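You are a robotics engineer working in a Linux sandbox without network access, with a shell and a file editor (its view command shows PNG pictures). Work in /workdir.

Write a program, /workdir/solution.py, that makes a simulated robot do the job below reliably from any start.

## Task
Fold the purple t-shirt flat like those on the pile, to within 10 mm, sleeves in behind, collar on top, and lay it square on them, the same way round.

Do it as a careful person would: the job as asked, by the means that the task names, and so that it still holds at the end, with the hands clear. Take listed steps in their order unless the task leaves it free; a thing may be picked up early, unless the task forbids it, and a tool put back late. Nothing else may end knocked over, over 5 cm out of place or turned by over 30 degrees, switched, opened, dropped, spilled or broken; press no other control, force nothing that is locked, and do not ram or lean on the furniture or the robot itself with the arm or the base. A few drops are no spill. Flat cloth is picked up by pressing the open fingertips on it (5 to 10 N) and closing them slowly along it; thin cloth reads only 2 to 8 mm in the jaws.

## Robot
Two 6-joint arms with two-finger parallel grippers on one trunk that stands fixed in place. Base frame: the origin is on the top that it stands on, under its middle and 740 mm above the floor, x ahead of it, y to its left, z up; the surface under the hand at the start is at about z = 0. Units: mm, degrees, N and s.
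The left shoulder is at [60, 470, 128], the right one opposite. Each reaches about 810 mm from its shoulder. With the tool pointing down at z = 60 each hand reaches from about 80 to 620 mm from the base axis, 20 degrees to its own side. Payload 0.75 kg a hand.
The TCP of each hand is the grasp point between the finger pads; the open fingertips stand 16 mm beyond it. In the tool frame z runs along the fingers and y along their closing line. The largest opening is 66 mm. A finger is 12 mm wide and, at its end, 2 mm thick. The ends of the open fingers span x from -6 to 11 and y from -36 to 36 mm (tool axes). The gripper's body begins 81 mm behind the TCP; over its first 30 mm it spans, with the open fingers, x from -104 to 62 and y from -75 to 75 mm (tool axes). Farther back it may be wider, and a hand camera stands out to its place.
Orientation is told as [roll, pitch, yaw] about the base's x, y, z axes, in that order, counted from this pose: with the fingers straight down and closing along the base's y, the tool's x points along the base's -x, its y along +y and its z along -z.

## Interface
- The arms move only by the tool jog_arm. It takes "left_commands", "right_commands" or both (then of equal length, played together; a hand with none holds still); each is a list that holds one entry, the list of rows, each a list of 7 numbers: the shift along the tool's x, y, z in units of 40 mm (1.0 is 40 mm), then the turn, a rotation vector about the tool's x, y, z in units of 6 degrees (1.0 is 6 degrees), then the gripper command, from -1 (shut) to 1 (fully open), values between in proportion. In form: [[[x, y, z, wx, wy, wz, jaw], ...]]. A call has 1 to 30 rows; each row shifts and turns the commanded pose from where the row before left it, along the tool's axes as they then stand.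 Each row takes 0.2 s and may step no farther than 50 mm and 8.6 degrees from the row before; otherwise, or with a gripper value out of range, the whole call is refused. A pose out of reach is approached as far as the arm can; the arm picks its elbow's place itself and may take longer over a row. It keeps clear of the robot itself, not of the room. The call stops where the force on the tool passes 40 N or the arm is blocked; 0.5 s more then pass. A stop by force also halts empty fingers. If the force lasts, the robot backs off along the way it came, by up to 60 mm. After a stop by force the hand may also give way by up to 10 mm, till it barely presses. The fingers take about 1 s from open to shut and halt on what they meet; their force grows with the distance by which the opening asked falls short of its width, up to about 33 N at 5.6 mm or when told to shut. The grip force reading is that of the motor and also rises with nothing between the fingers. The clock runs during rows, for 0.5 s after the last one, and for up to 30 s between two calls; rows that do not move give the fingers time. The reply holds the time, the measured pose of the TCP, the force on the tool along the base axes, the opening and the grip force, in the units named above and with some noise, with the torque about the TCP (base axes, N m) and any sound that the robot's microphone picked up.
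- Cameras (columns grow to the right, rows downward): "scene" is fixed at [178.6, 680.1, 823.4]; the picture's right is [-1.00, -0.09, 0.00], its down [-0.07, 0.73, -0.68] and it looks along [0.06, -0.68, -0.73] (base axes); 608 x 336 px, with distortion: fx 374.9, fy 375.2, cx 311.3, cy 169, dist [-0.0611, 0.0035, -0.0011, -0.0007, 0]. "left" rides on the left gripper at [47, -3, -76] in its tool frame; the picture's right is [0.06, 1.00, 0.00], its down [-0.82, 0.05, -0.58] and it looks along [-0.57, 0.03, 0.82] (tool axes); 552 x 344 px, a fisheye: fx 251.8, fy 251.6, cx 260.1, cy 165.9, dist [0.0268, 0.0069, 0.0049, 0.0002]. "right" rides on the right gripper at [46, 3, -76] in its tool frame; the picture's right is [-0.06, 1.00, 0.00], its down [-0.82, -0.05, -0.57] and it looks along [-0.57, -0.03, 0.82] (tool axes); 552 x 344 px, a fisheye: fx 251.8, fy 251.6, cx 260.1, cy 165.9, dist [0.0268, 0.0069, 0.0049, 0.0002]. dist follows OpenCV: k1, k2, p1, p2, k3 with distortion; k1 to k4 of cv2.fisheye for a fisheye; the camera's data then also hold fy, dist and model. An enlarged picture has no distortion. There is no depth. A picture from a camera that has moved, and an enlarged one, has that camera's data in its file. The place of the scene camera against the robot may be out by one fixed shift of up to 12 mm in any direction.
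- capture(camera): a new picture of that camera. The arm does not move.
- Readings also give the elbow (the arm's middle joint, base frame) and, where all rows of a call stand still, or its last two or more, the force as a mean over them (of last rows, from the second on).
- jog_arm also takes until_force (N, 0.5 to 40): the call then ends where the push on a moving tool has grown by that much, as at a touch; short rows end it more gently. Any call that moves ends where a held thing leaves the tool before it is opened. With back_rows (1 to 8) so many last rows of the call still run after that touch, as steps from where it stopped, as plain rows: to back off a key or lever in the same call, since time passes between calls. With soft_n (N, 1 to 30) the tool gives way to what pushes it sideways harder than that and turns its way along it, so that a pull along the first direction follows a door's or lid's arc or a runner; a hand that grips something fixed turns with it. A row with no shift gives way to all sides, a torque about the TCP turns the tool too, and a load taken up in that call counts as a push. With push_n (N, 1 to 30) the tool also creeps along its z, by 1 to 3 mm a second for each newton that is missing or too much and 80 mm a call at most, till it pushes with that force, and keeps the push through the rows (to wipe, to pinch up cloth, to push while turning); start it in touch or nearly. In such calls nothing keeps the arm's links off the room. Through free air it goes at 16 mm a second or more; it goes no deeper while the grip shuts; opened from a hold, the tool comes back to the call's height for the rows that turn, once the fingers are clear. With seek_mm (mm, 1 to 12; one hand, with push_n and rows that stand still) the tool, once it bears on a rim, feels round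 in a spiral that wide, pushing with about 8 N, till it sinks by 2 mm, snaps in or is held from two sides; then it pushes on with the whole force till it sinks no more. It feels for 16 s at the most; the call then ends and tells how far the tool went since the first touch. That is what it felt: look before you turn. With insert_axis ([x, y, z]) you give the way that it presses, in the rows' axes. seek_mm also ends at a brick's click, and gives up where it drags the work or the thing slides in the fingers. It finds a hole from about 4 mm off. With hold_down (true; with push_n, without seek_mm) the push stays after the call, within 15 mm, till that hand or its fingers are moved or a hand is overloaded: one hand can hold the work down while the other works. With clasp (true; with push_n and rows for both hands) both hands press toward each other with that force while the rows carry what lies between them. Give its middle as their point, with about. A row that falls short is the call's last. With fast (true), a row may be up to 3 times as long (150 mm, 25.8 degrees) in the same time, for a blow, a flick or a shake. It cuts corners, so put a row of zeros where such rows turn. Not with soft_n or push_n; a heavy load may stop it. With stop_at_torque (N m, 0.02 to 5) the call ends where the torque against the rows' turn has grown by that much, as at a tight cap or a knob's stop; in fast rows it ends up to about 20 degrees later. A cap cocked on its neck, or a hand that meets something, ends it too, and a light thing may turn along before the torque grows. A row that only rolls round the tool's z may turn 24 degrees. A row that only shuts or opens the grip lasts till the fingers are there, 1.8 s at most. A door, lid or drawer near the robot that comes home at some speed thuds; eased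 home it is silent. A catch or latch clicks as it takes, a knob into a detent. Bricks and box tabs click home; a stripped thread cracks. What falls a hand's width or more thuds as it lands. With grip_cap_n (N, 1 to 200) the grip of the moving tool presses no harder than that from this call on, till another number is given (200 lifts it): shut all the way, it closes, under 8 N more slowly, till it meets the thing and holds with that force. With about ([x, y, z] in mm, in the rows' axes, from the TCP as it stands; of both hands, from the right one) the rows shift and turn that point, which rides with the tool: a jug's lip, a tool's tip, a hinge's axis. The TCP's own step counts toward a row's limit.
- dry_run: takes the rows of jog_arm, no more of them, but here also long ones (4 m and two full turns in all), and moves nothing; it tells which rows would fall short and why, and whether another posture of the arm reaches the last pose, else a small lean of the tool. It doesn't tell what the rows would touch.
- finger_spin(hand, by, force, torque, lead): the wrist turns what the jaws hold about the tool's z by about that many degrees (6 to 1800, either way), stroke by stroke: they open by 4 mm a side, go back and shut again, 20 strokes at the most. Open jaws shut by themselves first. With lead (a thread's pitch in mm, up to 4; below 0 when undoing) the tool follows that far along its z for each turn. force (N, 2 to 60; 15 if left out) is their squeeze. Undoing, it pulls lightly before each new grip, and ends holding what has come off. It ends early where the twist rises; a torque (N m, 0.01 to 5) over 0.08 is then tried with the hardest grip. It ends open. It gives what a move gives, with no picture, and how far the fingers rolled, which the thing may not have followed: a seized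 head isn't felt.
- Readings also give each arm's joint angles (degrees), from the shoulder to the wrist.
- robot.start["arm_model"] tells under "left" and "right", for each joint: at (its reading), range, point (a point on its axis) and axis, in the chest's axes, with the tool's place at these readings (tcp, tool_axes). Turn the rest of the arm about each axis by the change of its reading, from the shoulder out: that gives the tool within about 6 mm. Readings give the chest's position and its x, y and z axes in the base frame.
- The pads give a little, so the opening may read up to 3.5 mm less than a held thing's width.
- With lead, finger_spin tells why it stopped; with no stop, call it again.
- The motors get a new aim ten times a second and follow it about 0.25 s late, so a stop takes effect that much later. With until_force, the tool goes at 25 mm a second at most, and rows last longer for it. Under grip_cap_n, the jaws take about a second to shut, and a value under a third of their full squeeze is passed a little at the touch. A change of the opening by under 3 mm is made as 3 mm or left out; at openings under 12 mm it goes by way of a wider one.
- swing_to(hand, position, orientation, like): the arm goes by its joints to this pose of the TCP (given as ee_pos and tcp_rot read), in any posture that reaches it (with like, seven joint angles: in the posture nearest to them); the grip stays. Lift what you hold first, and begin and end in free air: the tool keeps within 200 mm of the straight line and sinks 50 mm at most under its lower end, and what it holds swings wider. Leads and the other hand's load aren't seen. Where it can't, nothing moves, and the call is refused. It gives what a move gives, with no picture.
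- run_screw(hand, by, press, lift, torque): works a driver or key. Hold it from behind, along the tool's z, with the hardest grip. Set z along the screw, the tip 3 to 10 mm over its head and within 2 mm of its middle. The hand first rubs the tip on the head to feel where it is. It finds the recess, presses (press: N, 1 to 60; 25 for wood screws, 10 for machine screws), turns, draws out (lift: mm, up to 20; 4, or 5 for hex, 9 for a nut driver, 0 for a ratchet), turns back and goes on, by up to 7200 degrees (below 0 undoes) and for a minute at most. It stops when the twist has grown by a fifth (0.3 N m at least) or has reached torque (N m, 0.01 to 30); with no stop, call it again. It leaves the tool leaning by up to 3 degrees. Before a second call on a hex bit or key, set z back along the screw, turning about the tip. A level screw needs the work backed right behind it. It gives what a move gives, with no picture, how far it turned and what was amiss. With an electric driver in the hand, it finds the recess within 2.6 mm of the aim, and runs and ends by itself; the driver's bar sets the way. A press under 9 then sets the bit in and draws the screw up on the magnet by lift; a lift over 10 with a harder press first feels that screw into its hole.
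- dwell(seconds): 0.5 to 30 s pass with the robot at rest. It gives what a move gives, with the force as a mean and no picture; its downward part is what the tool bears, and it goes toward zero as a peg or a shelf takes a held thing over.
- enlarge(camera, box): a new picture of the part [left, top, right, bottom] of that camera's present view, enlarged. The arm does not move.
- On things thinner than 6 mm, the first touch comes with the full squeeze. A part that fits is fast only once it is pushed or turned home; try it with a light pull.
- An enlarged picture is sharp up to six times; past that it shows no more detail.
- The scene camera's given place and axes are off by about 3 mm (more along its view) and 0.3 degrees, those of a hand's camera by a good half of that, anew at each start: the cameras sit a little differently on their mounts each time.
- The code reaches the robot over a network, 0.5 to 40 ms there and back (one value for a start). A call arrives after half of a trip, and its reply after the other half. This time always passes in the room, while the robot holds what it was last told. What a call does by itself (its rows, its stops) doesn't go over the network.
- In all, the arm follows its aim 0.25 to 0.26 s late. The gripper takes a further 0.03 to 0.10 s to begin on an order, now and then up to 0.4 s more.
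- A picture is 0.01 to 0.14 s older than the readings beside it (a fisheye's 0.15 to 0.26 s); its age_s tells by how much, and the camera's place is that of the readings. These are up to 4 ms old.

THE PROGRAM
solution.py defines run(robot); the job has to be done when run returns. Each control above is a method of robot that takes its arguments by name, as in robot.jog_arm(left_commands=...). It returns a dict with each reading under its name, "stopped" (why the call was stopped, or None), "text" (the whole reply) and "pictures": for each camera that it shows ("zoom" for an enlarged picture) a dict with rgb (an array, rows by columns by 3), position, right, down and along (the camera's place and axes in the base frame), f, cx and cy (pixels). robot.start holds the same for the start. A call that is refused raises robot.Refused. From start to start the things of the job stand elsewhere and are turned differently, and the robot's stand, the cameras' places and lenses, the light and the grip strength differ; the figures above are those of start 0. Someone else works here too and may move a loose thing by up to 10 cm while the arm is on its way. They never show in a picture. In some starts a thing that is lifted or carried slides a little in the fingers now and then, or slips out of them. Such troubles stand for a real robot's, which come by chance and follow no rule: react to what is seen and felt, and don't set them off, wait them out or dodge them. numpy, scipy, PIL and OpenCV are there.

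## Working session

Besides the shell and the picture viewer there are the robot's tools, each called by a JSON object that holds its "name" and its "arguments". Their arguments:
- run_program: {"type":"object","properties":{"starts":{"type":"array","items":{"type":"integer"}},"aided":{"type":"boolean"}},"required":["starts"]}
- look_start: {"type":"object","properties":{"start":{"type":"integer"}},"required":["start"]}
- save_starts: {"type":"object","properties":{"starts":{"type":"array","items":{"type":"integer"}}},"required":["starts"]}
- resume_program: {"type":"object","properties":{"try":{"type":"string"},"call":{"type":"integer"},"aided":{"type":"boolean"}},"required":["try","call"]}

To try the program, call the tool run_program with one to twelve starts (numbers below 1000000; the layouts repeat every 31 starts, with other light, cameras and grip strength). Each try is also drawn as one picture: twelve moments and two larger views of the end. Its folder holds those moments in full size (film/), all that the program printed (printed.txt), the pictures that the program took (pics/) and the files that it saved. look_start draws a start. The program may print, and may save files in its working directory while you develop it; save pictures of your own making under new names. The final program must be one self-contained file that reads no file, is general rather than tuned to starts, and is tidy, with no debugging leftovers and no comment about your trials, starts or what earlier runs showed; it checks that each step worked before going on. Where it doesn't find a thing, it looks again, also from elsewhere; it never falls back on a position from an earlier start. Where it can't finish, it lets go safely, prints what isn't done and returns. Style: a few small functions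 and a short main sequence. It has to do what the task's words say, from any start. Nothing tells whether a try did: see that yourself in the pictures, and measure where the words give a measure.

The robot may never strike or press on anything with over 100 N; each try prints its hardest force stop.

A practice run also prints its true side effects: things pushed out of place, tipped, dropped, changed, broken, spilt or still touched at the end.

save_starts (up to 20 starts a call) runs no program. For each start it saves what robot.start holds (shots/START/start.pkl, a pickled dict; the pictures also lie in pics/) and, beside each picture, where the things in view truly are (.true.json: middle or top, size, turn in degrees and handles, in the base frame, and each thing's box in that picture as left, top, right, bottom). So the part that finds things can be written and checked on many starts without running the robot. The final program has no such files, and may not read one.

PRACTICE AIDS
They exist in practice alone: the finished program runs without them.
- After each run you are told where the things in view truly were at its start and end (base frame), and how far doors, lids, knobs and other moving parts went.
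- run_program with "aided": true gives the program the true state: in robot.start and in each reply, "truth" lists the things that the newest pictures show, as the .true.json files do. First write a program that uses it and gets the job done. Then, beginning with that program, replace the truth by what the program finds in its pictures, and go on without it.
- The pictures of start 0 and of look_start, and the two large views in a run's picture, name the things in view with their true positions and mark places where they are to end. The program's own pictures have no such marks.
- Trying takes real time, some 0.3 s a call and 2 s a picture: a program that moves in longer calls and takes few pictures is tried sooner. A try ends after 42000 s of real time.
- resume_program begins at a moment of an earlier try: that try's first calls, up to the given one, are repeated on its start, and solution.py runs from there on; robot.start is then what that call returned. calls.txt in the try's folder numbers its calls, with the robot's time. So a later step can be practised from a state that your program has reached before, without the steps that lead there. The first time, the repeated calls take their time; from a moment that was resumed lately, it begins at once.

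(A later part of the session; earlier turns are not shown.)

```bash
cd /workdir; cat src/job1.py
```

```text
# ---------------------------------------------------------------- the job

SHOULDER_GRIP = {0: (115, 368), 1: (85, 380), 2: (145, 355)}


def rectangle(points, angle):
    """The frame at the middle of the points' bounding box along `angle`, and that box's size."""
    local = Frame(np.zeros(2), angle).local(points)
    low, high = np.percentile(local, [0.3, 99.7], axis=0)
    return Frame(Frame(np.zeros(2), angle).world((low + high) / 2), angle), high - low + CELL


class Job:
    def __init__(self, robot):
        self.arms = Arms(robot)
        self.eyes, self.hands = Eyes(self.arms), Hands(self.arms)

    # ------------------------------------------------------------ looking

    def find_pile(self):
        pictures = []
        for hand in HANDS:
            half = grid(np.linspace(0, 520, 7), np.sign(SHOULDER[hand][1]) * np.linspace(0, 460, 6))
            pictures += self.eyes.cover(hand, at_height(half, 0), (450, 620))
        note = self.eyes.chart(pictures, (-300, -600), (700, 600), 50).note()
        if note is None:
            raise Trouble("the pile is not in view")
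        self.measure_pile(self.eyes.calibrate(np.append(note, 50)))

    def pile_chart(self, middle, height):
        hand = "right" if middle[1] < 0 else "left"
        pictures = self.eyes.cover(hand, at_height(middle + grid([-130, 0, 130], [-130, 0, 130]), height), (330, 460))
        return lambda z: self.eyes.chart(pictures, middle - 220, middle + 220, z)

    def measure_pile(self, mark):
        chart_at = self.pile_chart(mark[:2], mark[2])
        marks, chart = chart_at(mark[2]).marks(), chart_at(mark[2] - 7)
        if marks is None:
            raise Trouble("the print on the pile is not in view")
        labels, _ = ndimage.label(ndimage.binary_opening(chart.cloth, iterations=4))
        angle = bearing(marks[1] - marks[2])
        angle += 90 * np.sign(wrap(bearing(marks[0] - marks[1:].mean(0)) - angle))
        self.arms.pile, self.arms.pile_size = rectangle(chart.xy[labels == chart.at(labels, marks[:1])[0]], angle)
        self.arms.pile_top = mark[2] + 3
        print("pile", self.arms.pile, self.arms.pile_size, mark, self.arms.pile.local(marks), SPY.thing("folded"))  # DBG
        show(chart, "pile", marks, [self.arms.pile.world(self.arms.pile_size / 2 * [[1, 1], [1, -1], [-1, -1], [-1, 1]])])  # DBG

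    def choose_bench(self):
        for y in range(145, 400, 5):
            self.bench = Frame(np.array([135.0, y]), 0)
            if not self.arms.over_pile(self.bench.world(OUTLINE), 18).any():
                break
        corners = self.arms.pile.world(self.arms.pile_size / 2 * grid((-1, 1), (-1, 1)))
        self.rope_start = max(-40, (corners[:, 1] + 70 - np.maximum(0, 260 - corners[:, 0])).max())
        print("bench", self.bench, self.rope_start)  # DBG

    def look(self, points, name="", height=3):
        """The shirt, looked for round `points` and from there on as far as it goes."""
        pictures = []
        for _ in range(3):
            pictures += self.eyes.cover("left", at_height(points, 0), (430, 600), most=3)
            chart = self.eyes.chart(pictures, (-100, -350), (720, 800), height)
            shirt = Shirt(chart)
            points = shirt.edge + 16 * toward(shirt.normals)
            points = points[(chart.at(chart.seen, points) == 0) & ~self.arms.over_pile(points, 60)]
            if len(points) < 3:
                break
        show(chart, name, lines=[shirt.frame.world(PATTERN)])  # DBG
        print("shirt", len(pictures), shirt.frame, "area", len(shirt.points) * 4, "neck %.2f sh %.2f %.2f hem %.2f sides %.2f %.2f all %.2f" % (shirt.fit(NECK), shirt.fit(SHOULDERS, -1), shirt.fit(SHOULDERS, 1), shirt.fit(HEM), shirt.fit(SIDES, -1), shirt.fit(SIDES, 1), shirt.fits.mean()), shirt.face_up())  # DBG
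        save(self)  # DBG
        return shirt

    def look_bench(self, name=""):
        return self.look(self.bench.world(grid(np.linspace(-270, 270, 7), np.linspace(-20, 450, 6))), name)

    # ------------------------------------------------------------ unfolding

    def tip(self, shirt, score, inset=22):
        """A pinch just inside the point of the edge with the best score, and the bearing from it inward."""
        end = shirt.edge[np.argmax(score)]
        inward = bearing(shirt.points[norm(shirt.points - end) < 45].mean(0) - end)
        return end + inset * toward(inward), inward

    def pull(self, grip, line, height):
        """The left hand hangs the shirt from one point and drags it out along the table."""
        path = [[*grip, 170, 0], [345, self.rope_start, height, 0], [345, self.rope_start + min(height, 530) + 30, 25, 0]]
        self.hands.carry({"left": Move(grip, line, np.array(path), opening=60, slack=2)})
        self.let_go = np.array(path[-1][:2])
        self.hands.release(["left"])

    def spread(self, grips, lines, depth, far, widest, **how):
        """Both hands hang the shirt up, stretch it and lay it down from near to far."""
        span = grips["left"] - grips["right"]
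        side, middle = {"left": 1, "right": -1}, self.bench.origin[1]
        near, width, turn = far - depth - 45, min(norm(span), widest), wrap(90 - bearing(span))
        at = lambda hand, x, z, turn=0: [x, middle + side[hand] * width / 2, z, turn]
        self.hands.carry({h: Move(grips[h], lines[h], np.array([[*grips[h], 120, 0], at(h, max(near, 200), depth + 70, turn)]), **how) for h in HANDS})
        for _ in range(3):
            if width >= widest:
                break
            width = min(width + 40, widest)
            self.hands.follow({h: np.array([at(h, max(near, 200), depth + 70)]) for h in HANDS}, step=12)
            reached = norm(self.arms.tip("left") - self.arms.tip("right"))
            print("stretch", width, reached)  # DBG
            if reached < width - 17:
                width = reached + 4
                break
        SPY.capture(camera="scene")  # DBG
        way = ((max(near, 200), depth + 70), (near, depth + 25), (far - 25, 60), (far, 16))
        self.hands.follow({h: spaced(np.array([at(h, x, z) for x, z in way]), (2, 7, 1)) for h in HANDS}, step=V.get("lay", 42))
        self.let_go = np.array(at("left", far, 0)[:2])
        self.hands.release(HANDS, stroke=(V.get("sstroke", 0) * how.get("anchored", 0), 0))

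    def spread_rope(self, shirt):
        ends = {"left": self.tip(shirt, shirt.edge[:, 1])}
        ends["right"] = self.tip(shirt, norm(shirt.edge - ends["left"][0]))
        self.spread({h: ends[h][0] for h in HANDS}, {h: ends[h][1] + 90 for h in HANDS}, 270, 450, 510, opening=60, slack=2)

    def pair(self, shirt, u, v):
        """The points at +-u, v for the two hands, such that the shirt will come to lie face down."""
        side = 1 if shirt.face_up() else -1
        return {"left": shirt.frame.world([side * u, v]), "right": shirt.frame.world([-side * u, v])}

    def spread_shoulders(self, shirt):
        u, v = SHOULDER_GRIP[V["sh"]]
        if V["across"]:
            self.spread(self.pair(shirt, u, v), dict.fromkeys(HANDS, shirt.frame.angle), v, self.bench.origin[0] + v, 2 * u + 6, opening=40, anchored=True, slack=0.7)
        else:
            self.spread(self.pair(shirt, u, v + 14), dict.fromkeys(HANDS, shirt.frame.angle + 90), v + 14, self.bench.origin[0] + v + 14, 2 * u - 36, opening=44, slack=0.7)

    def unfold(self):
        shirt, pulls, laid = self.look(grid(np.linspace(50, 350, 4), np.linspace(0, 350, 4)), "heap"), 0, 0
        for _ in range(9):
            shoulders = shirt.fit(NECK) > 0.75 and min(shirt.fit(SHOULDERS, s) for s in (-1, 1)) > 0.8 and len(shirt.points) * CELL ** 2 > 65000
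            pair = self.pair(shirt, 100, 0)
            hem = shirt.fit(HEM) > 0.7 and min(shirt.fit(SIDES, s) for s in (-1, 1)) > 0.6 and abs(wrap(shirt.frame.angle)) < 15
            name = "failed"
            try:
                if hem and laid and not shirt.face_up():
                    return shirt
                if shoulders and pair["left"][1] - pair["right"][1] > -20:
                    self.spread_shoulders(shirt)
                    name, laid, pulls = "shoulders", 1, 2
                elif pulls >= 3 and np.ptp(shirt.edge[:, 1]) > 430:
                    self.spread_rope(shirt)
                    name, pulls = "rope", 2
                elif pulls == 0:
                    grip, inward = self.tip(shirt, shirt.edge @ toward(V.get("first", 70)), 35)
                    self.pull(grip, inward, 470)
                    name, pulls = "pull", 1
                else:
                    grip, inward = self.tip(shirt, norm(shirt.edge - self.let_go))
                    self.pull(grip, inward + 90, 590)
                    name, pulls = "pull", pulls + 1
            except (Trouble, self.arms.robot.Refused) as trouble:
                print("TROUBLE", trouble)
                self.recover()
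            shirt = self.look(grid(np.linspace(130, 570, 6), np.linspace(self.rope_start - 40, self.rope_start + 600, 7)), name)
        raise Trouble("the shirt did not come flat")

    def recover(self):
        """Lets go of the cloth close above the table and raises both hands."""
        arms = self.arms
        arms.queue, arms.command = [], {h: arms.read(h) for h in HANDS}
        for hand in HANDS:
            try:
                arms.plan({hand: [self.hands.above(hand, arms.aim(hand), 3)]}, {hand: OPEN}, rows=3)
                arms.plan({hand: [self.hands.above(hand, arms.aim(hand), max(5, 170 - arms.tip(hand)[2]))]})
                arms.play()
            except (Trouble, arms.robot.Refused) as trouble:
                print("TROUBLE 2", trouble)

    # ------------------------------------------------------------ folding

    def arc(self, grip, target, line, top=0.75, end=9, lean=0, **how):
        """The move that turns the cloth at `grip` over to `target`."""
        part = np.linspace(0, 1, 7)[1:]
        xy = grip + (target - grip) * (0.5 * part + 0.25 - 0.25 * np.cos(np.pi * part))[:, None]
        z = top * norm(target - grip) / 2 * np.sin(np.pi * part) + end * part
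        return Move(grip, line, np.column_stack([xy, z, 0 * z]), lean=lean * toward(bearing(grip - target)), **how)

    def flip(self, choices, stroke):
        moves = self.hands.carry(*choices)
        self.hands.settle(moves)
        move = next(iter(moves.values()))
        self.hands.release(moves, stroke * toward(bearing(move.path[-1, :2] - move.grip)), opening=V.get("ropen", 30))

    def cuff_move(self, frame, side, corner=None):
        bearing_of = lambda angle: frame.angle - side * (90 - angle)
        if V["cuff"] == 0:
            u, v, how = 191, 300, dict(line=bearing_of(-15), opening=38, anchored=True)
        else:
            u, v, how = 208, 292, dict(line=bearing_of(80), opening=44)
        return self.arc(frame.world([side * u, v]), frame.world([side * (2 * FOLD - u), v]), lean=V["lean"], end=12, **how)

    def corner_move(self, frame, side, corner):
        if V["corner"] == 0:
            inset, how = np.array([30, -18]), dict(line=frame.angle - side * 90, opening=34, anchored=True)
        elif V["corner"] == 1:
            inset, how = np.array([14, -34]), dict(line=frame.angle + 180, opening=36, anchored=True)
        else:
            inset, how = np.array([22, -22]), dict(line=frame.angle + side * -45, opening=44)
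        target = frame.world([side * (2 * FOLD - 157 + inset[0]), -inset[1]])
        return self.arc(frame.world(corner - inset * [side, 1]), target, lean=V["lean"], **how)

    def fold_side(self, frame, side):
        corner = np.array([side * 157.0, 0])
        if V["both"] and side == 1:
            self.flip([{"left": self.cuff_move(frame, side), "right": self.corner_move(frame, side, corner)}], V["stroke"])
            return self.look_bench("side")
        self.flip([{h: self.cuff_move(frame, side)} for h in HANDS], V["stroke"])
        shirt = self.look_bench("cuff")
        edge = frame.local(shirt.edge)
        corner = edge[np.argmax(edge @ [side, -1])]
        self.flip([{h: self.corner_move(frame, side, corner)} for h in HANDS], V["stroke"])
        return self.look_bench("corner")

    def strip_frame(self, shirt, angle):
        angle = min(angle + np.arange(-12, 12.1, 0.5), key=lambda a: rectangle(shirt.points, a)[1].prod())
        return rectangle(shirt.points, angle)

    def fold_half(self, shirt, angle):
        frame, size = self.strip_frame(shirt, angle)
        hem = np.median(frame.local(shirt.edge)[(abs(frame.local(shirt.edge)[:, 0]) < 70) & (frame.local(shirt.edge)[:, 1] < 0), 1])
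        print("strip", frame, size, hem)  # DBG
        move = lambda u: self.arc(frame.world([u, hem + 36]), frame.world([u, hem + 400 - 36]), frame.angle + 180, top=0.8, end=18, opening=40, anchored=True, slack=0.5)
        if V["half"] == 2:
            self.flip([{"left": move(-68), "right": move(68)}], V["stroke"])
        else:
            self.flip([{"left": move(0)}], V["stroke"])
        return self.look(frame.world(grid([-130, 0, 130], [-50, 100, 250])), "half", 8), frame.angle

    def transfer(self, shirt, angle):
        frame, size = self.strip_frame(shirt, angle)
        print("package", frame, size)  # DBG
        pile, top, length = self.arms.pile, self.arms.pile_top, self.arms.pile_size[1]
        inset, how = ((36, dict(line=frame.angle + 180, opening=44, anchored=True)), (16, dict(line=frame.angle + 90, opening=50)))[V["move"]]
        grip, hang, choices = frame.world([0, inset - size[1] / 2]), size[1] - inset, []
        for turn in wrap(pile.angle - frame.angle) + np.array([-180, 180]):
            path = [[*frame.world([0, -15]), hang - 20, 0], [*frame.world([0, -15]), hang + top + 25, 0],
                    [*pile.world([0, length / 2 + 25]), hang + top + 25, turn], [*pile.world([0, length / 2 + 10]), hang + top + 5, turn],
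                    [*pile.world([0, inset - length / 2 + 15]), top + 45, turn], [*pile.world([0, inset - length / 2]), top + 10, turn]]
            choices += [{h: Move(grip, path=np.array(path), slack=0.5, **how)} for h in HANDS]
        moves = self.hands.carry(*choices)
        self.hands.settle(moves)
        self.hands.release(moves, -V["stroke"] * (1 - V["move"]) * toward(pile.angle), opening=44)
        show(self.pile_chart(pile.origin, top)(top + 8), "end", lines=[pile.world(self.arms.pile_size / 2 * [[1, 1], [1, -1], [-1, -1], [-1, 1]])])  # DBG


FOLD = 90
STARTS = [0, 1, 3, 7, 8, 9, 12, 15, 16, 19, 27, 28]
V = {}


def job(robot):
    k = STARTS.index(start_no()) if start_no() in STARTS else 0
    V.update(sh=k % 3, across=k % 4 != 3, sstroke=[0, 35][k // 6], cuff=k % 2, corner=(k // 2) % 3, lean=[0, 28][(k // 3) % 2], stroke=[35, 0, 35][k % 3],
             both=k in (0, 5, 8), half=[2, 2, 1][(k // 4) % 3], move=(k // 2) % 2, first=[70, 45, 90][k // 4])
    print(V)
    j = Job(robot)
    j.find_pile()
    j.choose_bench()
    shirt = j.unfold()
    frame = shirt.frame
    for side in (1, -1):
        try:
            shirt = j.fold_side(frame, side)
        except (Trouble, robot.Refused) as trouble:
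            print("TROUBLE", trouble)
            j.recover()
            shirt = j.look_bench("failed")
    j.transfer(*j.fold_half(shirt, frame.angle))
    j.arms.plan({h: [j.arms.resting(h)] for h in HANDS})
    j.arms.play()
```

View /workdir/start0/pics/000_scene.png

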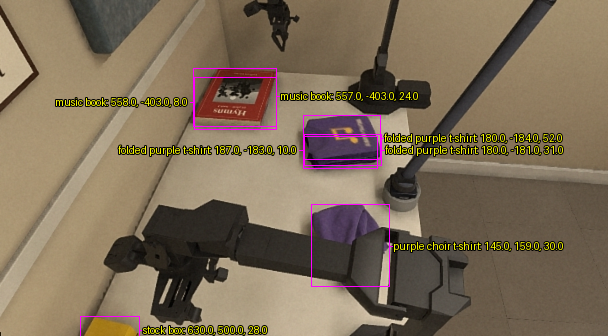

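```bash
cd /workdir; cat dev/charts.py; cat dev/sim.py; cat dev/offl.py; ls runs; ls runs/008_start16 | head -50; nproc; free -g
```

```text
"""charts.py RUN scale ncol [x0,x1,y0,y1] start:pattern ...  -> /tmp/a.png (x up, y left)"""
import sys,glob,pickle,numpy as np,cv2,os,re
run=sys.argv[1]; sc=float(sys.argv[2]); nc=int(sys.argv[3]); win=sys.argv[4]; ims=[]
for a in sys.argv[5:]:
    s,pat=(a.split(':')+['*'])[:2]; r=run
    if '/' in s: r,s=s.split('/')
    d=f'/workdir/runs/{r}_start{s}' if r!='m' else f'/tmp/m_start{s}'
    fs=[f for f in sorted(glob.glob(d+'/c[0-9]*.pkl')) if pat=='*' or re.search(pat,os.path.basename(f)[1:-4])]
    if os.environ.get('LAST'): fs=fs[-int(os.environ['LAST']):]
    for f in fs:
        c=pickle.load(open(f,'rb')); H,W=c['seen'].shape; cell=c.get('cell',2.)
        if win=='all': x0,y0=c['corner']; x1,y1=x0+H*cell,y0+W*cell
        elif win[0]=='c':
            R=float(win[1:]); m=np.concatenate([np.reshape(l,(-1,2)) for l in c['lines']]) if c['lines'] else np.array([c['corner']+np.array([H,W])*cell/2]); m=(m.min(0)+m.max(0))/2; x0,x1,y0,y1=m[0]-R,m[0]+R,m[1]-R,m[1]+R
        else: x0,x1,y0,y1=map(float,win.split(','))
        h,w=int((x1-x0)*sc),int((y1-y0)*sc)
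        M=np.float32([[-1/sc/cell,0,(y1-c['corner'][1])/cell],[0,-1/sc/cell,(x1-c['corner'][0])/cell]])
        src=c['rgb'][:,:,::-1]
        if sc*cell<0.8: src=cv2.GaussianBlur(src,(0,0),0.35/(sc*cell))
        im=cv2.warpAffine(src,M,(w,h),flags=cv2.WARP_INVERSE_MAP|cv2.INTER_LINEAR)
        g=float(os.environ.get('GAM',0.8)); im=(255*(im/255.)**g).astype(np.uint8)
        px=lambda p:np.c_[(y1-np.atleast_2d(p)[:,1])*sc,(x1-np.atleast_2d(p)[:,0])*sc].round().astype(np.int32)
        if not os.environ.get('NOL'):
            for l in c['lines']: cv2.polylines(im,[px(l)],True,(0,200,0),1)
        for m in c['marks']: cv2.drawMarker(im,tuple(px(m)[0]),(0,255,255),0,9)
        t=c['truth']
        if t and not os.environ.get('NOT'):
            for k,p in enumerate(t['own_corners']+[t['neck']]): cv2.circle(im,tuple(px(p)[0]),2,[(0,0,255),(0,128,255),(255,255,0),(0,255,0),(255,255,255)][k],-1)
        if c['pile'] and os.environ.get('PILE'):
            p=c['pile']; a=np.radians(p['yaw']); R=np.array([[np.cos(a),np.sin(a)],[-np.sin(a),np.cos(a)]])
            cv2.polylines(im,[px(np.array([[1,1],[1,-1],[-1,-1],[-1,1]])*[94.5,114.5]@R+p['centre'][:2])],True,(0,0,255),1)
        n=f"{s} {os.path.basename(f)[1:-4]}"+(f" z{t['top_z']:.0f}" if t else '')
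        cv2.putText(im,n,(2,11),0,0.4,(0,0,0),3); cv2.putText(im,n,(2,11),0,0.4,(0,255,255),1); ims.append(im)
    if os.environ.get('ROW'):
        while len(ims)%nc: ims.append(np.zeros_like(ims[0]))
h=max(i.shape[0] for i in ims); w=max(i.shape[1] for i in ims)
ims=[np.pad(i,((0,h-i.shape[0]+1),(0,w-i.shape[1]+1),(0,0))) for i in ims]
while len(ims)%nc: ims.append(np.zeros_like(ims[0]))
cv2.imwrite(os.environ.get('OUT','/tmp/a.png'),np.vstack([np.hstack(ims[i:i+nc]) for i in range(0,len(ims),nc)]))
"""kinematic stand-in with a flat painted table: python sim.py START"""
import sys,os,pickle,json,importlib.util,numpy as np,cv2
sys.path.insert(0,'/workdir/dev'); import lib
from lib import A,Ro,R0,SH
class Sim:
    class Refused(Exception): pass
    def __init__(s,n,S):
        s.S=S; s.start=pickle.load(open(f'/workdir/shots/{n}/start.pkl','rb')); s.start['truth']=json.load(open(f'/workdir/shots/{n}/pics/000_scene.true.json'))['things']
        s.r=dict(s.start); s.P={h:list(lib.pose(s.r,h)) for h in SH}; s.rng=np.random.default_rng(n)
        s.d={h:np.r_[0,0,0,s.rng.uniform(-4,4,3)] for h in SH}; s.log=[]
        s.mount={h:(s.P[h][1].T@(c['position']-s.P[h][0]),s.P[h][1].T@np.c_[c['right'],c['down'],c['along']]) for h,c in s.start['pictures'].items() if h in SH}
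        t=max([t for t in s.start['truth'] if 'folded' in t['name']],key=lambda t:t['centre'][2]); s.pile=S.Frame(A(t['centre'][:2]),t['yaw']+90)
        s.shapes=[A([t for t in s.start['truth'] if 'choir' in t['name']][0]['corners'])[:,:2]]
        F=S.Frame; P=S.PATTERN; box=lambda a,b,c,d:A([[a,c],[b,c],[b,d],[a,d]],float); f=F(A([138.,150]),2)
        rope=[A([[345,520],[290,200],[340,20],[400,250]],float)]; tri=[F(A([520.,60]),140).world(P[2:-1])]
        clip=lambda a,b,c=0:[f.world(np.c_[P[:,0].clip(a,b),P[:,1].clip(c,500)])]
        s.script=[[box(280,420,200,500)],rope,rope,tri,clip(-300,300),clip(-300,157),clip(-300,92),clip(-157,92),clip(-92,92),clip(-92,92,200),[]]
        s.tri=F(A([520.,60]),140)
    def jog_arm(s,**k):
        r=dict(s.r); r['text']=''; s.log.append(k)
        for h in SH:
            for row in k.get(h+'_commands',[[]])[0]:
                assert np.linalg.norm(row[:3])*40<=50 and np.linalg.norm(row[3:6])*6<=8.6 and abs(row[6])<=1,row
                p,R=s.P[h]; s.P[h]=[p+R@row[:3]*40,R@Ro.from_rotvec(A(row[3:6])*6,degrees=True).as_matrix()]
                if not lib.ok(h,*s.P[h],0): print('   sim: unreachable',h,s.P[h][0].round(),lib.ik(h,*s.P[h]))
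                r[h+'_finger_gap']=max(3,33*(row[6]+1))
            r[h+'_ee_pos']=s.P[h][0].round(1).tolist(); r[h+'_tcp_rot']=Ro.from_matrix(s.P[h][1]@R0).as_euler('xyz',degrees=True).round(1).tolist()
        if any(s.r[h+'_finger_gap']<4<r[h+'_finger_gap'] for h in SH) and s.script: s.shapes=s.script.pop(0)
        r['time']+=0.5+0.2*max(len(k.get(h+'_commands',[[]])[0]) for h in SH); s.r=r; return r
    def capture(s,camera):
        if camera=='scene': return {}
        h=camera; p,R=s.P[h]; t,R=s.S.forward(h,s.S.inverse(h,p+16*R[:,2],R)+s.d[h]); p=t-16*R[:,2]
        c=dict(s.start['pictures'][h]); c['position']=p+R@s.mount[h][0]; c['right'],c['down'],c['along']=(R@s.mount[h][1]).T
        im=np.full((344*2,552*2,3),(200,190,170),np.uint8)
        def poly(P,z,col):
            P=np.concatenate([np.linspace(a,b,12) for a,b in zip(P,np.roll(P,-1,0))]); u=lib.project(c,np.c_[P,np.full(len(P),z)])
            cv2.fillPoly(im,[((u*2+.5)*16).astype(np.int32)],col,cv2.LINE_AA,4)
        box=lambda a,b,v=0:s.pile.world(A([[-a,v-b],[a,v-b],[a,v+b],[-a,v+b]]))
        for P in s.shapes: poly(P,3,(90,60,130))
        if len(s.script)==7: poly(s.tri.world(A([[-20,300],[20,300],[20,340],[-20,340]])),3,(220,170,60))
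        poly(box(94,114),62,(90,60,130)); poly(box(20,22,-19),62,(220,170,60)); poly(box(67,5,-74),62,(210,200,210))
        c['rgb']=cv2.resize(im,(552,344),interpolation=cv2.INTER_AREA); return {'pictures':{h:c}}
def load():
    sp=importlib.util.spec_from_file_location('sol','/workdir/solution.py'); S=importlib.util.module_from_spec(sp); sys.modules['sol']=S; sp.loader.exec_module(S); return S
if __name__=='__main__':
    n=int(sys.argv[1]); os.system(f'rm -rf /tmp/m_start{n}'); os.makedirs(f'/tmp/m_start{n}'); os.chdir(f'/tmp/m_start{n}')
    S=load(); m=Sim(n,S); S.run(m); print(m.d)
"""offline access to a try's pictures"""
import sys,glob,json,pickle,os,numpy as np,cv2
sys.path.insert(0,'/workdir/dev'); import sim
S=sim.load()
class R:
    class Refused(Exception): pass
def setup(run,s):
    d=f'/workdir/runs/{run}_start{s}'; r=R(); r.start=pickle.load(open(f'/workdir/shots/{s%31}/start.pkl','rb'))
    for h in S.HANDS:
        c=json.load(open(f'{d}/pics/000_{h}.json')); r.start['pictures'][h].update({k:c[k] for k in ('f','fy','cx','cy','dist')})
    arms=S.Arms(r); eyes=S.Eyes(arms); pics=[]
    for f in sorted(glob.glob(d+'/pics/*.png')):
        h=f[:-4].split('_')[-1]
        if h not in S.HANDS or '000_' in f: continue
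        c=json.load(open(f[:-4]+'.json')); M=np.array([c['right'],c['down'],c['along']]).T@eyes.mount[h][1].T
        u,_,vt=np.linalg.svd(M); M=u@vt
        p=S.Picture(h,S.inverse(h,np.array(c['position'])-M@eyes.mount[h][0],M),cv2.imread(f)[:,:,::-1].copy()); p.file=os.path.basename(f); pics.append(p)
    return arms,eyes,pics
002_start1
004_start2
005_start10
005_start14
005_start2
005_start4
006_start12
006_start14
006_start16
006_start18
006_start19
006_start2
006_start21
006_start25
006_start4
006_start6
006_start7
006_start8
007_start11
007_start17
007_start2
007_start22
007_start29
007_start5
008_start0
008_start1
008_start12
008_start15
008_start16
008_start19
008_start27
008_start28
008_start3
008_start7
008_start8
008_start9
c01_pile.pkl
c02_heap.pkl
c03_failed.pkl
c04_pull.pkl
c05_pull.pkl
c06_pull.pkl
c07_rope.pkl
c08_shoulders.pkl
c09_failed.pkl
c10_cuff.pkl
c11_corner.pkl
c12_half.pkl
c13_end.pkl
calls.txt
film
film.png
log.txt
pics
printed.txt
s103.state
s115.state
s122.state
s130.state
s139.state
s147.state
s54.state
s64.state
s73.state
s82.state
s91.state
solution.py
2
               total        used        free      shared  buff/cache   available
Mem:               3           0           3           0           0           3
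Swap:              0           0           0
```

```bash
cd /workdir; ROW=1 python dev/charts.py 008 0.33 7 0,680,-150,650 15:'0[2-9]|1' 16:'0[2-9]|1[0-2]' 19:'0[2-9]|1' ; python -c "
import cv2; print(cv2.imread('/tmp/a.png').shape)"; grep -h "shirt \|TROUBLE" runs/008_start15/log.txt runs/008_start16/log.txt | cut -c1-200
```

```text
(900, 1855, 3)
shirt 1 Frame(origin=array([-140.4,  -57.7]), angle=np.float64(34.05941707123293)) area 29432 neck 0.77 sh 0.00 1.00 hem 0.00 sides 0.00 0.00 all 0.13 False
shirt 2 Frame(origin=array([ 81.2, 170. ]), angle=np.float64(42.881765276844064)) area 53228 neck 0.80 sh 0.08 1.00 hem 0.00 sides 0.00 0.00 all 0.26 False
shirt 3 Frame(origin=array([689.3, 361.7]), angle=np.float64(193.40860332805443)) area 48492 neck 0.67 sh 0.08 1.00 hem 0.00 sides 0.00 0.00 all 0.19 False
shirt 3 Frame(origin=array([683.9, 424.1]), angle=np.float64(188.75806323799932)) area 51060 neck 0.80 sh 0.00 1.00 hem 0.00 sides 0.00 0.00 all 0.19 False
shirt 3 Frame(origin=array([179.9, 131.9]), angle=np.float64(13.192506711564041)) area 96500 neck 0.00 sh 0.00 0.00 hem 1.00 sides 0.97 0.78 all 0.45 False
shirt 2 Frame(origin=array([710.3, 304.3]), angle=np.float64(164.99125567603173)) area 46632 neck 0.63 sh 0.08 0.00 hem 0.00 sides 0.00 0.00 all 0.17 False
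shirt 3 Frame(origin=array([627.6, 236.3]), angle=np.float64(207.10199476821847)) area 90616 neck 1.00 sh 1.00 1.00 hem 0.00 sides 0.00 0.42 all 0.51 False
shirt 2 Frame(origin=array([  5.6, 259.7]), angle=np.float64(350.7307610475901)) area 56624 neck 0.93 sh 1.00 0.00 hem 0.00 sides 0.00 0.00 all 0.23 False
shirt 2 Frame(origin=array([653.8,  64.1]), angle=np.float64(145.90309801760685)) area 76148 neck 1.00 sh 1.00 0.92 hem 0.00 sides 0.05 0.00 all 0.38 True
shirt 3 Frame(origin=array([197.4,  36.7]), angle=np.float64(9.448648259107976)) area 86268 neck 0.00 sh 0.00 0.00 hem 0.45 sides 1.00 0.00 all 0.26 False
    shirt = j.unfold()
    raise Trouble("the shirt did not come flat")
<run_path>.Trouble: the shirt did not come flat
shirt 1 Frame(origin=array([-76. , -75.3]), angle=np.float64(46.95258216198089)) area 30104 neck 0.73 sh 0.17 1.00 hem 0.00 sides 0.00 0.00 all 0.13 False
TROUBLE stopped in row 3 (left hand): the force on the tool passed its limit at 50 N (the readings are from after the stop); the commanded pose is now the measured one
shirt 3 Frame(origin=array([-101.6,  -35.9]), angle=np.float64(30.343378207697178)) area 29736 neck 0.80 sh 0.75 0.00 hem 0.00 sides 0.00 0.00 all 0.12 False
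shirt 2 Frame(origin=array([ 38.1, 320.9]), angle=np.float64(1.2330103842997913)) area 53872 neck 0.67 sh 1.00 0.00 hem 0.00 sides 0.00 0.00 all 0.23 False
shirt 2 Frame(origin=array([ 21.5, 307.8]), angle=np.float64(351.0405774595299)) area 49680 neck 0.77 sh 1.00 0.00 hem 0.00 sides 0.00 0.00 all 0.22 False
shirt 2 Frame(origin=array([665.6, 440.8]), angle=np.float64(199.6485329254528)) area 51344 neck 0.83 sh 1.00 0.75 hem 0.00 sides 0.00 0.00 all 0.20 False
shirt 2 Frame(origin=array([575.1, -26.5]), angle=np.float64(132.29891115829432)) area 89508 neck 0.90 sh 1.00 0.83 hem 0.02 sides 0.97 0.00 all 0.49 True
shirt 2 Frame(origin=array([155.7, 145.6]), angle=np.float64(353.233985800982)) area 108760 neck 0.00 sh 0.00 0.00 hem 0.94 sides 1.00 0.94 all 0.53 False
TROUBLE stopped in row 30 (left hand): the arm was blocked; the commanded pose is now the measured one
TROUBLE 2 a pose was out of reach
shirt 2 Frame(origin=array([156. , 146.6]), angle=np.float64(-6.549236624815062)) area 107664 neck 0.00 sh 0.00 0.00 hem 0.91 sides 0.97 0.89 all 0.50 False
shirt 2 Frame(origin=array([328.5, 212.7]), angle=np.float64(261.38434784739025)) area 83040 neck 0.00 sh 0.00 0.00 hem 0.96 sides 0.03 0.94 all 0.32 False
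shirt 2 Frame(origin=array([ 256.4, -195. ]), angle=np.float64(65.39832437179078)) area 79308 neck 0.47 sh 1.00 0.00 hem 0.00 sides 0.00 0.03 all 0.23 False
shirt 2 Frame(origin=array([757.9,  94.3]), angle=np.float64(199.4738369871535)) area 37828 neck 0.23 sh 0.00 1.00 hem 0.00 sides 0.00 0.00 all 0.21 False
```

View /tmp/a.png

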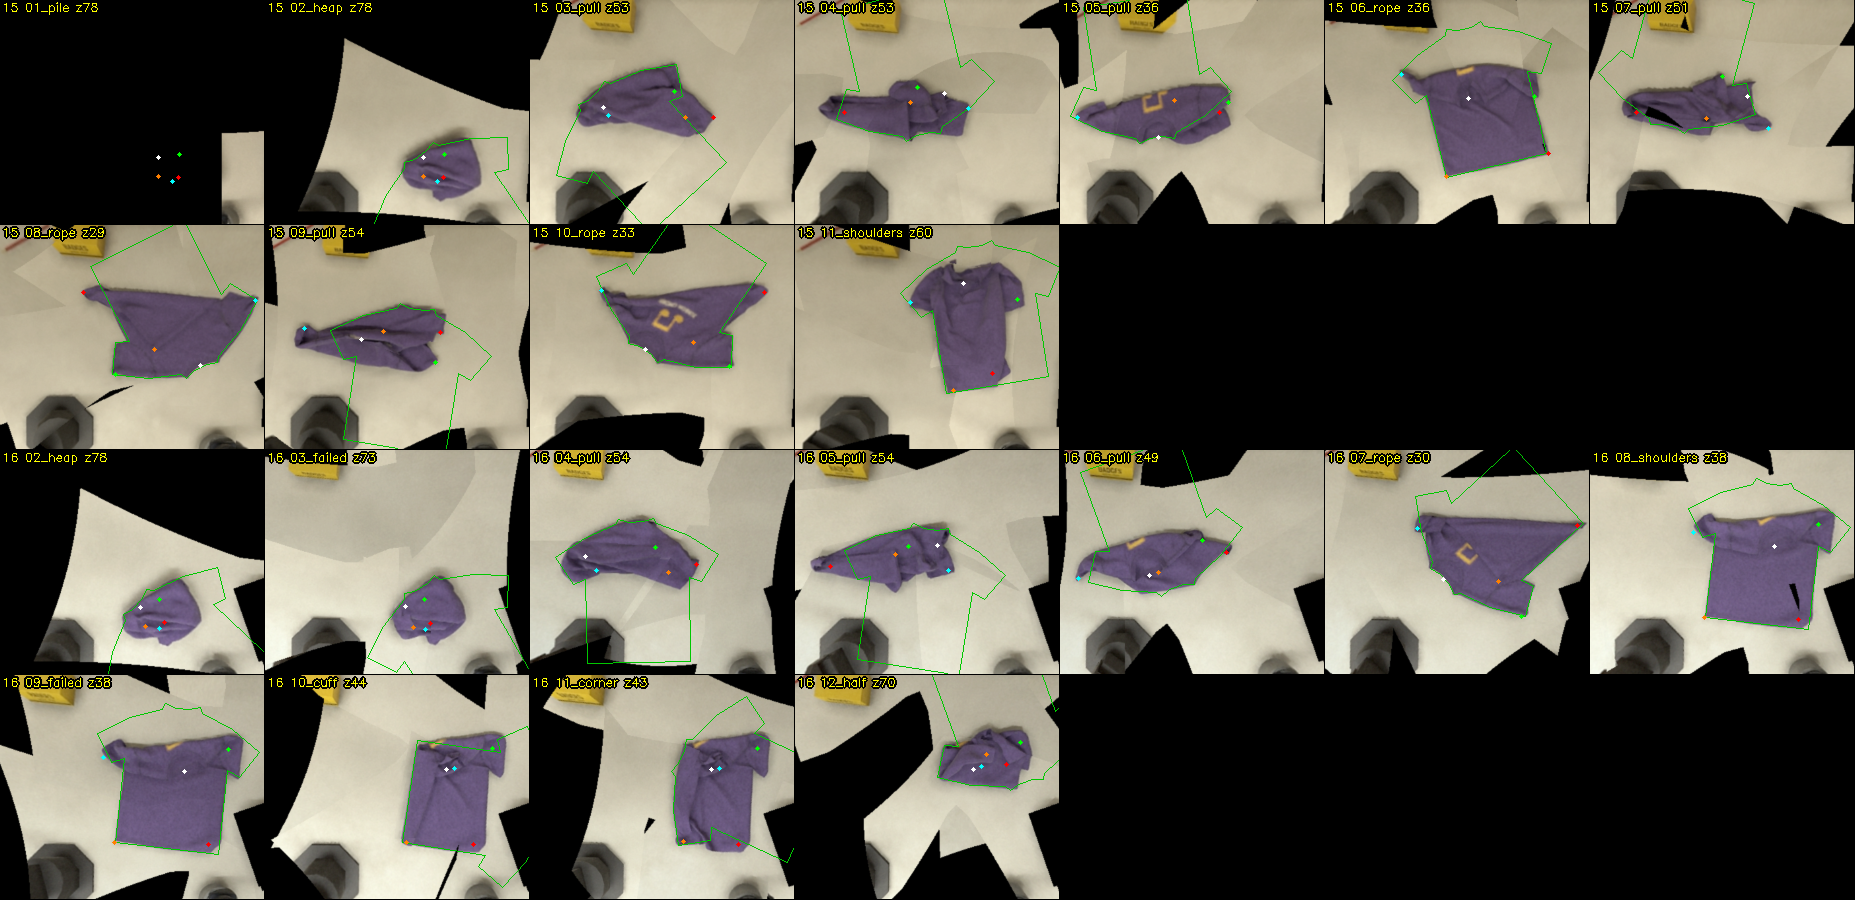

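```bash
cd /workdir; sed -n 1,200p runs/008_start16/log.txt | grep -v "take<" | cut -c1-260 | sed -n 5,90p
```

```text
 [-39.7 -67.6]
 [ 37.9 -67.6]] {'name': 'folded purple t-shirt', 'centre': [189.0, -184.0, 52.0], 'size': [189.0, 229.0, 21.0], 'yaw': -71.0, 'tilt': 0, 'foot_top_z': [42.0, 62.0]}
== chart 01_pile after call 52 {'top_z': 78.0, 'own_corners': [[159.0, 153.0, 2.0], [146.0, 211.0, 2.0], [142.0, 169.0, 23.0], [227.0, 168.0, 1.0]], 'lies_open': 0.21, 'neck': [203.0, 227.0, 3.0]}
bench Frame(origin=array([135., 145.]), angle=0) -0.7216364194719489
== chart 02_heap after call 54 {'top_z': 78.0, 'own_corners': [[159.0, 153.0, 2.0], [146.0, 211.0, 2.0], [142.0, 169.0, 23.0], [227.0, 168.0, 1.0]], 'lies_open': 0.21, 'neck': [203.0, 227.0, 3.0]}
shirt 1 Frame(origin=array([-76. , -75.3]), angle=np.float64(46.95258216198089)) area 30104 neck 0.73 sh 0.17 1.00 hem 0.00 sides 0.00 0.00 all 0.13 False
carry 18 {'left': (array([162., 244.]), -103, array([345., 499.,  25.,   0.]), array([-66.,  -3., 140.,  -0.,  43., -53.]), array([  6.,  -1., 130.,   0.,  51.,  18.]))}
#55 carry<pull<unfold t=98.5 dt=4.5 real=10 | l p=[164, 250, 56] F=[1, 0, 0] gap=60.1
#56 carry<pull<unfold t=99.8 dt=1.3 real=32 | l p=[165, 248, 23] F=[1, 0, 5] gap=40.9 stopped in row 3 (left hand): the force on the tool passed its limit at 50 N (the readings are from after the stop); the commanded pose is now the measured one
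TROUBLE stopped in row 3 (left hand): the force on the tool passed its limit at 50 N (the readings are from after the stop); the commanded pose is now the measured one
#57 recover<unfold t=102.0 dt=2.2 real=31 | l p=[166, 249, 182] F=[0, -2, -2] gap=66.0
#58 recover<unfold t=103.3 dt=1.3 real=3 | r p=[299, -497, 312] F=[-3, 0, -3] gap=66.0
== chart 03_failed after call 64 {'top_z': 73.0, 'own_corners': [[157.0, 150.0, 2.0], [144.0, 202.0, 2.0], [139.0, 164.0, 21.0], [227.0, 168.0, 2.0]], 'lies_open': 0.21, 'neck': [208.0, 227.0, 2.0]}
shirt 3 Frame(origin=array([-101.6,  -35.9]), angle=np.float64(30.343378207697178)) area 29736 neck 0.80 sh 0.75 0.00 hem 0.00 sides 0.00 0.00 all 0.12 False
carry 18 {'left': (array([172., 231.]), -95, array([345., 499.,  25.,   0.]), array([-65.,  -0., 137.,  -0.,  44., -60.]), array([  6.,  -1., 130.,   0.,  51.,  11.]))}
#65 carry<pull<unfold t=115.7 dt=4.5 real=6 | l p=[172, 239, 52] F=[0, -1, 1] gap=60.1
#66 carry<pull<unfold t=119.5 dt=3.8 real=90 | l p=[176, 230, 21] F=[-1, 2, 30] gap=8.2
#67 carry<pull<unfold t=126.0 dt=6.5 real=126 | l p=[340, 434, 104] F=[1, 1, 2] gap=6.9
#68 carry<pull<unfold t=127.0 dt=1.0 real=19 | l p=[337, 500, 44] F=[1, 0, 2] gap=6.9
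#69 release<pull<unfold t=139.1 dt=12.1 real=135 | l p=[331, 500, 165] F=[-1, 0, -1] gap=40.3
== chart 04_pull after call 73 {'top_z': 54.0, 'own_corners': [[336.0, 147.0, 5.0], [311.0, 233.0, 9.0], [316.0, 449.0, 1.0], [387.0, 272.0, 1.0]], 'lies_open': 0.37, 'neck': [358.0, 483.0, 2.0]}
shirt 2 Frame(origin=array([ 38.1, 320.9]), angle=np.float64(1.2330103842997913)) area 53872 neck 0.67 sh 1.00 0.00 hem 0.00 sides 0.00 0.00 all 0.23 False
carry 26 {'left': (array([333., 165.]), 198, array([345., 559.,  25.,   0.]), array([-48.,  21., 104.,   0.,  54.,  24.]), array([ 17.,   1., 128.,   0.,  52.,  89.]))}
#74 carry<pull<unfold t=150.4 dt=6.1 real=4 | l p=[330, 173, 53] F=[0, -1, 1] gap=60.1
#75 carry<pull<unfold t=154.9 dt=4.5 real=48 | l p=[337, 173, 19] F=[0, 0, 16] gap=4.3
#76 carry<pull<unfold t=161.5 dt=6.6 real=80 | l p=[344, 296, 310] F=[4, -2, 2] gap=4.3
#77 carry<pull<unfold t=163.6 dt=2.1 real=29 | l p=[337, 557, 42] F=[0, 0, 1] gap=4.3
#78 release<pull<unfold t=171.8 dt=8.2 real=86 | l p=[333, 559, 160] F=[0, 1, -3] gap=40.3
== chart 05_pull after call 82 {'top_z': 54.0, 'own_corners': [[329.0, 544.0, 49.0], [366.0, 347.0, 33.0], [317.0, 186.0, 1.0], [388.0, 309.0, 9.0]], 'lies_open': 0.35, 'neck': [392.0, 220.0, 32.0]}
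shirt 2 Frame(origin=array([ 21.5, 307.8]), angle=np.float64(351.0405774595299)) area 49680 neck 0.77 sh 1.00 0.00 hem 0.00 sides 0.00 0.00 all 0.22 False
carry 28 {'left': (array([329., 192.]), 157, array([345., 559.,  25.,   0.]), array([-46.,  18., 110.,   0.,  52.,  67.]), array([ 17.,   1., 128.,   0.,  52., 131.]))}
#83 carry<pull<unfold t=181.8 dt=4.5 real=3 | l p=[325, 199, 53] F=[1, 0, 2] gap=61.4
#84 carry<pull<unfold t=190.4 dt=8.6 real=75 | l p=[328, 200, 18] F=[-4, 2, 19] gap=8.2
#85 carry<pull<unfold t=197.0 dt=6.6 real=102 | l p=[341, 296, 309] F=[4, -2, 2] gap=5.0
#86 carry<pull<unfold t=199.2 dt=2.2 real=45 | l p=[335, 556, 42] F=[1, 0, 1] gap=5.0
#87 release<pull<unfold t=202.5 dt=3.3 real=54 | l p=[333, 559, 162] F=[1, -1, -2] gap=39.9
== chart 06_pull after call 91 {'top_z': 49.0, 'own_corners': [[370.0, 146.0, 17.0], [311.0, 353.0, 2.0], [293.0, 595.0, 14.0], [406.0, 221.0, 4.0]], 'lies_open': 0.38, 'neck': [301.0, 379.0, 16.0]}
shirt 2 Frame(origin=array([665.6, 440.8]), angle=np.float64(199.6485329254528)) area 51344 neck 0.83 sh 1.00 0.75 hem 0.00 sides 0.00 0.00 all 0.20 False
carry 69 {'left': (array([311., 587.]), 49, array([200., 365., 340., -10.]), array([ 25.,   1., 134.,   0.,  44.,  66.]), array([-37., -29.,  92.,   0., 117.,  14.])), 'right': (array([384., 154.]), 191, array([200., -75., 340., -10.]), array([ 56.,  58.,  47.
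#92 carry<spread<spread_rope<unfold t=214.8 dt=7.3 real=9 | l p=[302, 584, 48] F=[-1, 0, 2] gap=59.7 | r p=[392, 143, 48] F=[-3, -6, 0] gap=60.1
#93 carry<spread<spread_rope<unfold t=219.3 dt=4.5 real=71 | l p=[300, 585, 15] F=[-4, -4, 19] gap=4.0 | r p=[391, 154, 31] F=[-5, -10, 12] gap=3.6
#94 carry<spread<spread_rope<unfold t=222.3 dt=3.0 real=44 | l p=[193, 374, 350] F=[-2, 1, -3] gap=3.6 | r p=[200, -62, 342] F=[0, 1, -2] gap=3.6
#95 follow<spread<spread_rope<unfold t=223.2 dt=0.9 real=18 | l p=[193, 389, 354] F=[2, -3, 2] gap=3.6 | r p=[195, -80, 348] F=[2, 7, 4] gap=3.6
stretch 479.46344520775807 471.85658565724293
#96 follow<spread<spread_rope<unfold t=224.2 dt=1.0 real=17 | l p=[194, 403, 355] F=[1, -4, 2] gap=3.6 | r p=[195, -97, 352] F=[-2, -4, -6] gap=3.6
stretch 510 505.40481271446134
#98 follow<spread<spread_rope<unfold t=227.6 dt=3.4 real=53 | l p=[432, 400, 32] F=[-4, -1, 1] gap=3.6 | r p=[444, -97, 31] F=[-5, -3, 0] gap=3.6
#99 release<spread<spread_rope<unfold t=236.2 dt=8.6 real=90 | l p=[439, 407, 149] F=[0, 0, -2] gap=40.3 | r p=[452, -100, 154] F=[-5, -4, -2] gap=40.3
== chart 07_rope after call 103 {'top_z': 30.0, 'own_corners': [[453.0, -114.0, 14.0], [284.0, 127.0, 13.0], [443.0, 372.0, 11.0], [177.0, 57.0, 8.0]], 'lies_open': 0.63, 'neck': [289.0, 293.0, 2.0]}
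shirt 2 Frame(origin=array([575.1, -26.5]), angle=np.float64(132.29891115829432)) area 89508 neck 0.90 sh 1.00 0.83 hem 0.02 sides 0.97 0.00 all 0.49 True
carry 54 {'left': (array([443., 334.]), 132, array([200., 290., 425.,  48.]), array([-18.,  18., 109.,  -0.,  52., -60.]), array([ -48.,  -22.,   70.,   -5.,  115., -141.])), 'right': (array([229., 138.]), 132, array([200.,   0., 425.,  48.]), array([ 80.,  56
#104 carry<spread<spread_shoulders<unfold t=249.3 dt=7.5 real=5 | l p=[422, 355, 161] F=[0, 0, 2] gap=38.9 | r p=[443, -221, 272] F=[-3, -3, -4] gap=40.3
#105 carry<spread<spread_shoulders<unfold t=252.4 dt=3.1 real=2 | l p=[425, 354, 50] F=[0, 0, 1] gap=38.9 | r p=[208, 150, 36] F=[-3, -11, -1] gap=40.3
#106 carry<spread<spread_shoulders<unfold t=255.0 dt=2.6 real=48 | l p=[437, 345, 20] F=[-7, 2, 15] gap=1.7 | r p=[220, 153, 24] F=[1, 9, 9] gap=3.0
#107 carry<spread<spread_shoulders<unfold t=258.0 dt=3.0 real=47 | l p=[192, 298, 434] F=[0, 0, -2] gap=1.7 | r p=[188, 5, 430] F=[2, 7, 6] gap=3.0
#108 follow<spread<spread_shoulders<unfold t=258.8 dt=0.8 real=8 | l p=[191, 300, 436] F=[1, -2, 1] gap=1.7 | r p=[189, 2, 430] F=[2, 8, 6] gap=3.0
stretch 296 284.2970979180794
#110 follow<spread<spread_shoulders<unfold t=263.0 dt=4.2 real=57 | l p=[477, 300, 28] F=[-4, 1, 1] gap=1.7 | r p=[482, 2, 26] F=[-7, -8, 1] gap=3.0
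#111 release<spread<spread_shoulders<unfold t=266.4 dt=3.4 real=48 | l p=[515, 304, 147] F=[0, 0, -2] gap=40.6 | r p=[495, -27, 88] F=[7, 6, 0] gap=39.9
== chart 08_shoulders after call 115 {'top_z': 38.0, 'own_corners': [[169.0, 19.0, 2.0], [175.0, 305.0, 4.0], [432.0, 338.0, 13.0], [457.0, -40.0, 1.0]], 'lies_open': 0.73, 'neck': [389.0, 92.0, 6.0]}
shirt 2 Frame(origin=array([155.7, 145.6]), angle=np.float64(353.233985800982)) area 108760 neck 0.00 sh 0.00 0.00 hem 0.94 sides 1.00 0.94 all 0.53 False
carry 110 {'left': (array([431., -79.]), 248, array([455., 121.,  12.,   0.]), array([-58.,  60.,  36.,   1.,  61., -25.]), array([-41.,  40.,  67.,   0.,  73., -20.])), 'right': (array([173.,  -0.]), 533, array([185., 105.,   9.,   0.]), array([79., 33., 84.,
#116 carry<flip<fold_side t=279.5 dt=7.5 real=5 | l p=[426, -67, 144] F=[1, 1, 0] gap=38.0 | r p=[281, -90, 208] F=[4, 4, 2] gap=37.0 right hand out of reach, approached as far as the arm can: row 30 (row 30: the arm would meet the other arm; short by 26.0 mm 
TROUBLE stopped in row 30 (left hand): the arm was blocked; the commanded pose is now the measured one
#117 recover<<module> t=280.5 dt=1.0 real=1 | l p=[436, -58, 146] F=[-3, 8, -1] gap=56.4 left hand out of reach, approached as far as the arm can: row 2 (row 2: the arm would meet the other arm; short by 1.0 mm and 4.0 degrees)
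TROUBLE 2 a pose was out of reach
#118 recover<<module> t=281.8 dt=1.3 real=1 | r p=[282, -97, 212] F=[-2, -3, -2] gap=65.7
== chart 09_failed after call 122 {'top_z': 38.0, 'own_corners': [[169.0, 19.0, 2.0], [175.0, 305.0, 4.0], [432.0, 338.0, 13.0], [457.0, -40.0, 1.0]], 'lies_open': 0.73, 'neck': [389.0, 92.0, 6.0]}
shirt 2 Frame(origin=array([156. , 146.6]), angle=np.float64(-6.549236624815062)) area 107664 neck 0.00 sh 0.00 0.00 hem 0.91 sides 0.97 0.89 all 0.50 False
carry 2 {'left': (array([476., 300.]), 458, array([452.,  99.,  12.,   0.]), array([-20.,  26.,  96.,  -0.,  58., -28.]), array([-43.,  43.,  61.,  -0.,  75., -52.]))}
#123 carry<flip<fold_side t=292.3 dt=4.5 real=3 | l p=[462, 311, 56] F=[0, 1, 1] gap=37.3
#124 carry<flip<fold_side t=294.8 dt=2.5 real=43 | l p=[475, 314, 19] F=[-6, 3, 16] gap=3.3
#125 carry<flip<fold_side t=296.7 dt=1.9 real=35 | l p=[442, 97, 30] F=[-4, 5, 2] gap=3.0
#126 release<flip<fold_side t=300.4 dt=3.7 real=65 | l p=[447, 81, 145] F=[6, -5, 1] gap=30.0
== chart 10_cuff after call 130 {'top_z': 44.0, 'own_corners': [[168.0, 20.0, 2.0], [174.0, 223.0, 6.0], [398.0, 76.0, 20.0], [458.0, -38.0, 1.0]], 'lies_open': 0.56, 'neck': [395.0, 103.0, 5.0]}
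shirt 2 Frame(origin=array([328.5, 212.7]), angle=np.float64(261.38434784739025)) area 83040 neck 0.00 sh 0.00 0.00 hem 0.96 sides 0.03 0.94 all 0.32 False
carry 2 {'left': (array([206., 215.]), 533, array([194., 178.,   9.,   0.]), array([-63.,   3., 133.,   0.,  44.,  34.]), array([-65.,   6., 124.,   0.,  50.,  31.]))}
#131 carry<flip<fold_side t=314.0 dt=8.0 real=5 | l p=[180, 220, 164] F=[0, -1, 2] gap=35.3
#132 carry<flip<fold_side t=315.3 dt=1.3 real=1 | l p=[183, 214, 57] F=[0, 0, 0] gap=35.3
#133 carry<flip<fold_side t=317.9 dt=2.6 real=37 | l p=[200, 219, 20] F=[-7, 5, 35] gap=3.6
#134 carry<flip<fold_side t=318.8 dt=0.9 real=16 | l p=[187, 184, 26] F=[0, 4, 1] gap=3.0
#135 release<flip<fold_side t=322.8 dt=4.0 real=42 | l p=[183, 158, 152] F=[2, 1, -2] gap=30.0
== chart 11_corner after call 139 {'top_z': 43.0, 'own_corners': [[169.0, 19.0, 2.0], [177.0, 186.0, 7.0], [398.0, 76.0, 20.0], [458.0, -38.0, 1.0]], 'lies_open': 0.54, 'neck': [394.0, 103.0, 5.0]}
shirt 2 Frame(origin=array([ 256.4, -195. ]), angle=np.float64(65.39832437179078)) area 79308 neck 0.47 sh 1.00 0.00 hem 0.00 sides 0.00 0.03 all 0.23 False
strip Frame(origin=array([335.1,  80.9]), angle=np.float64(348.733985800982)) [259.4 366.3] -180.28709659305858
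carry 7 {'left': (array([194., 109.]), 529, array([515.,  45.,  18.,   0.]), array([-72.,  16., 113.,   0.,  51.,  29.]), array([-43.,  55.,  38.,  -0.,  75.,  58.]))}
```

```bash
cd /workdir; ls runs/006_start16 | head -30; grep -n "push" runs/006_start16/solution.py | head; grep -h -i "push\|press\|creep" runs/006_start1[268]/log.txt | cut -c1-330 | head -24
```

```text
calls.txt
film
film.png
log.txt
map_0.png
map_1.png
map_2.png
map_3.png
map_4.png
pics
printed.txt
solution.py
#14 jog_arm push t=27.3 dt=4.1 real=105 stop=None
#27 jog_arm push t=53.5 dt=8.5 real=205 stop=None
#44 jog_arm push t=76.2 dt=8.2 real=137 stop=None
```

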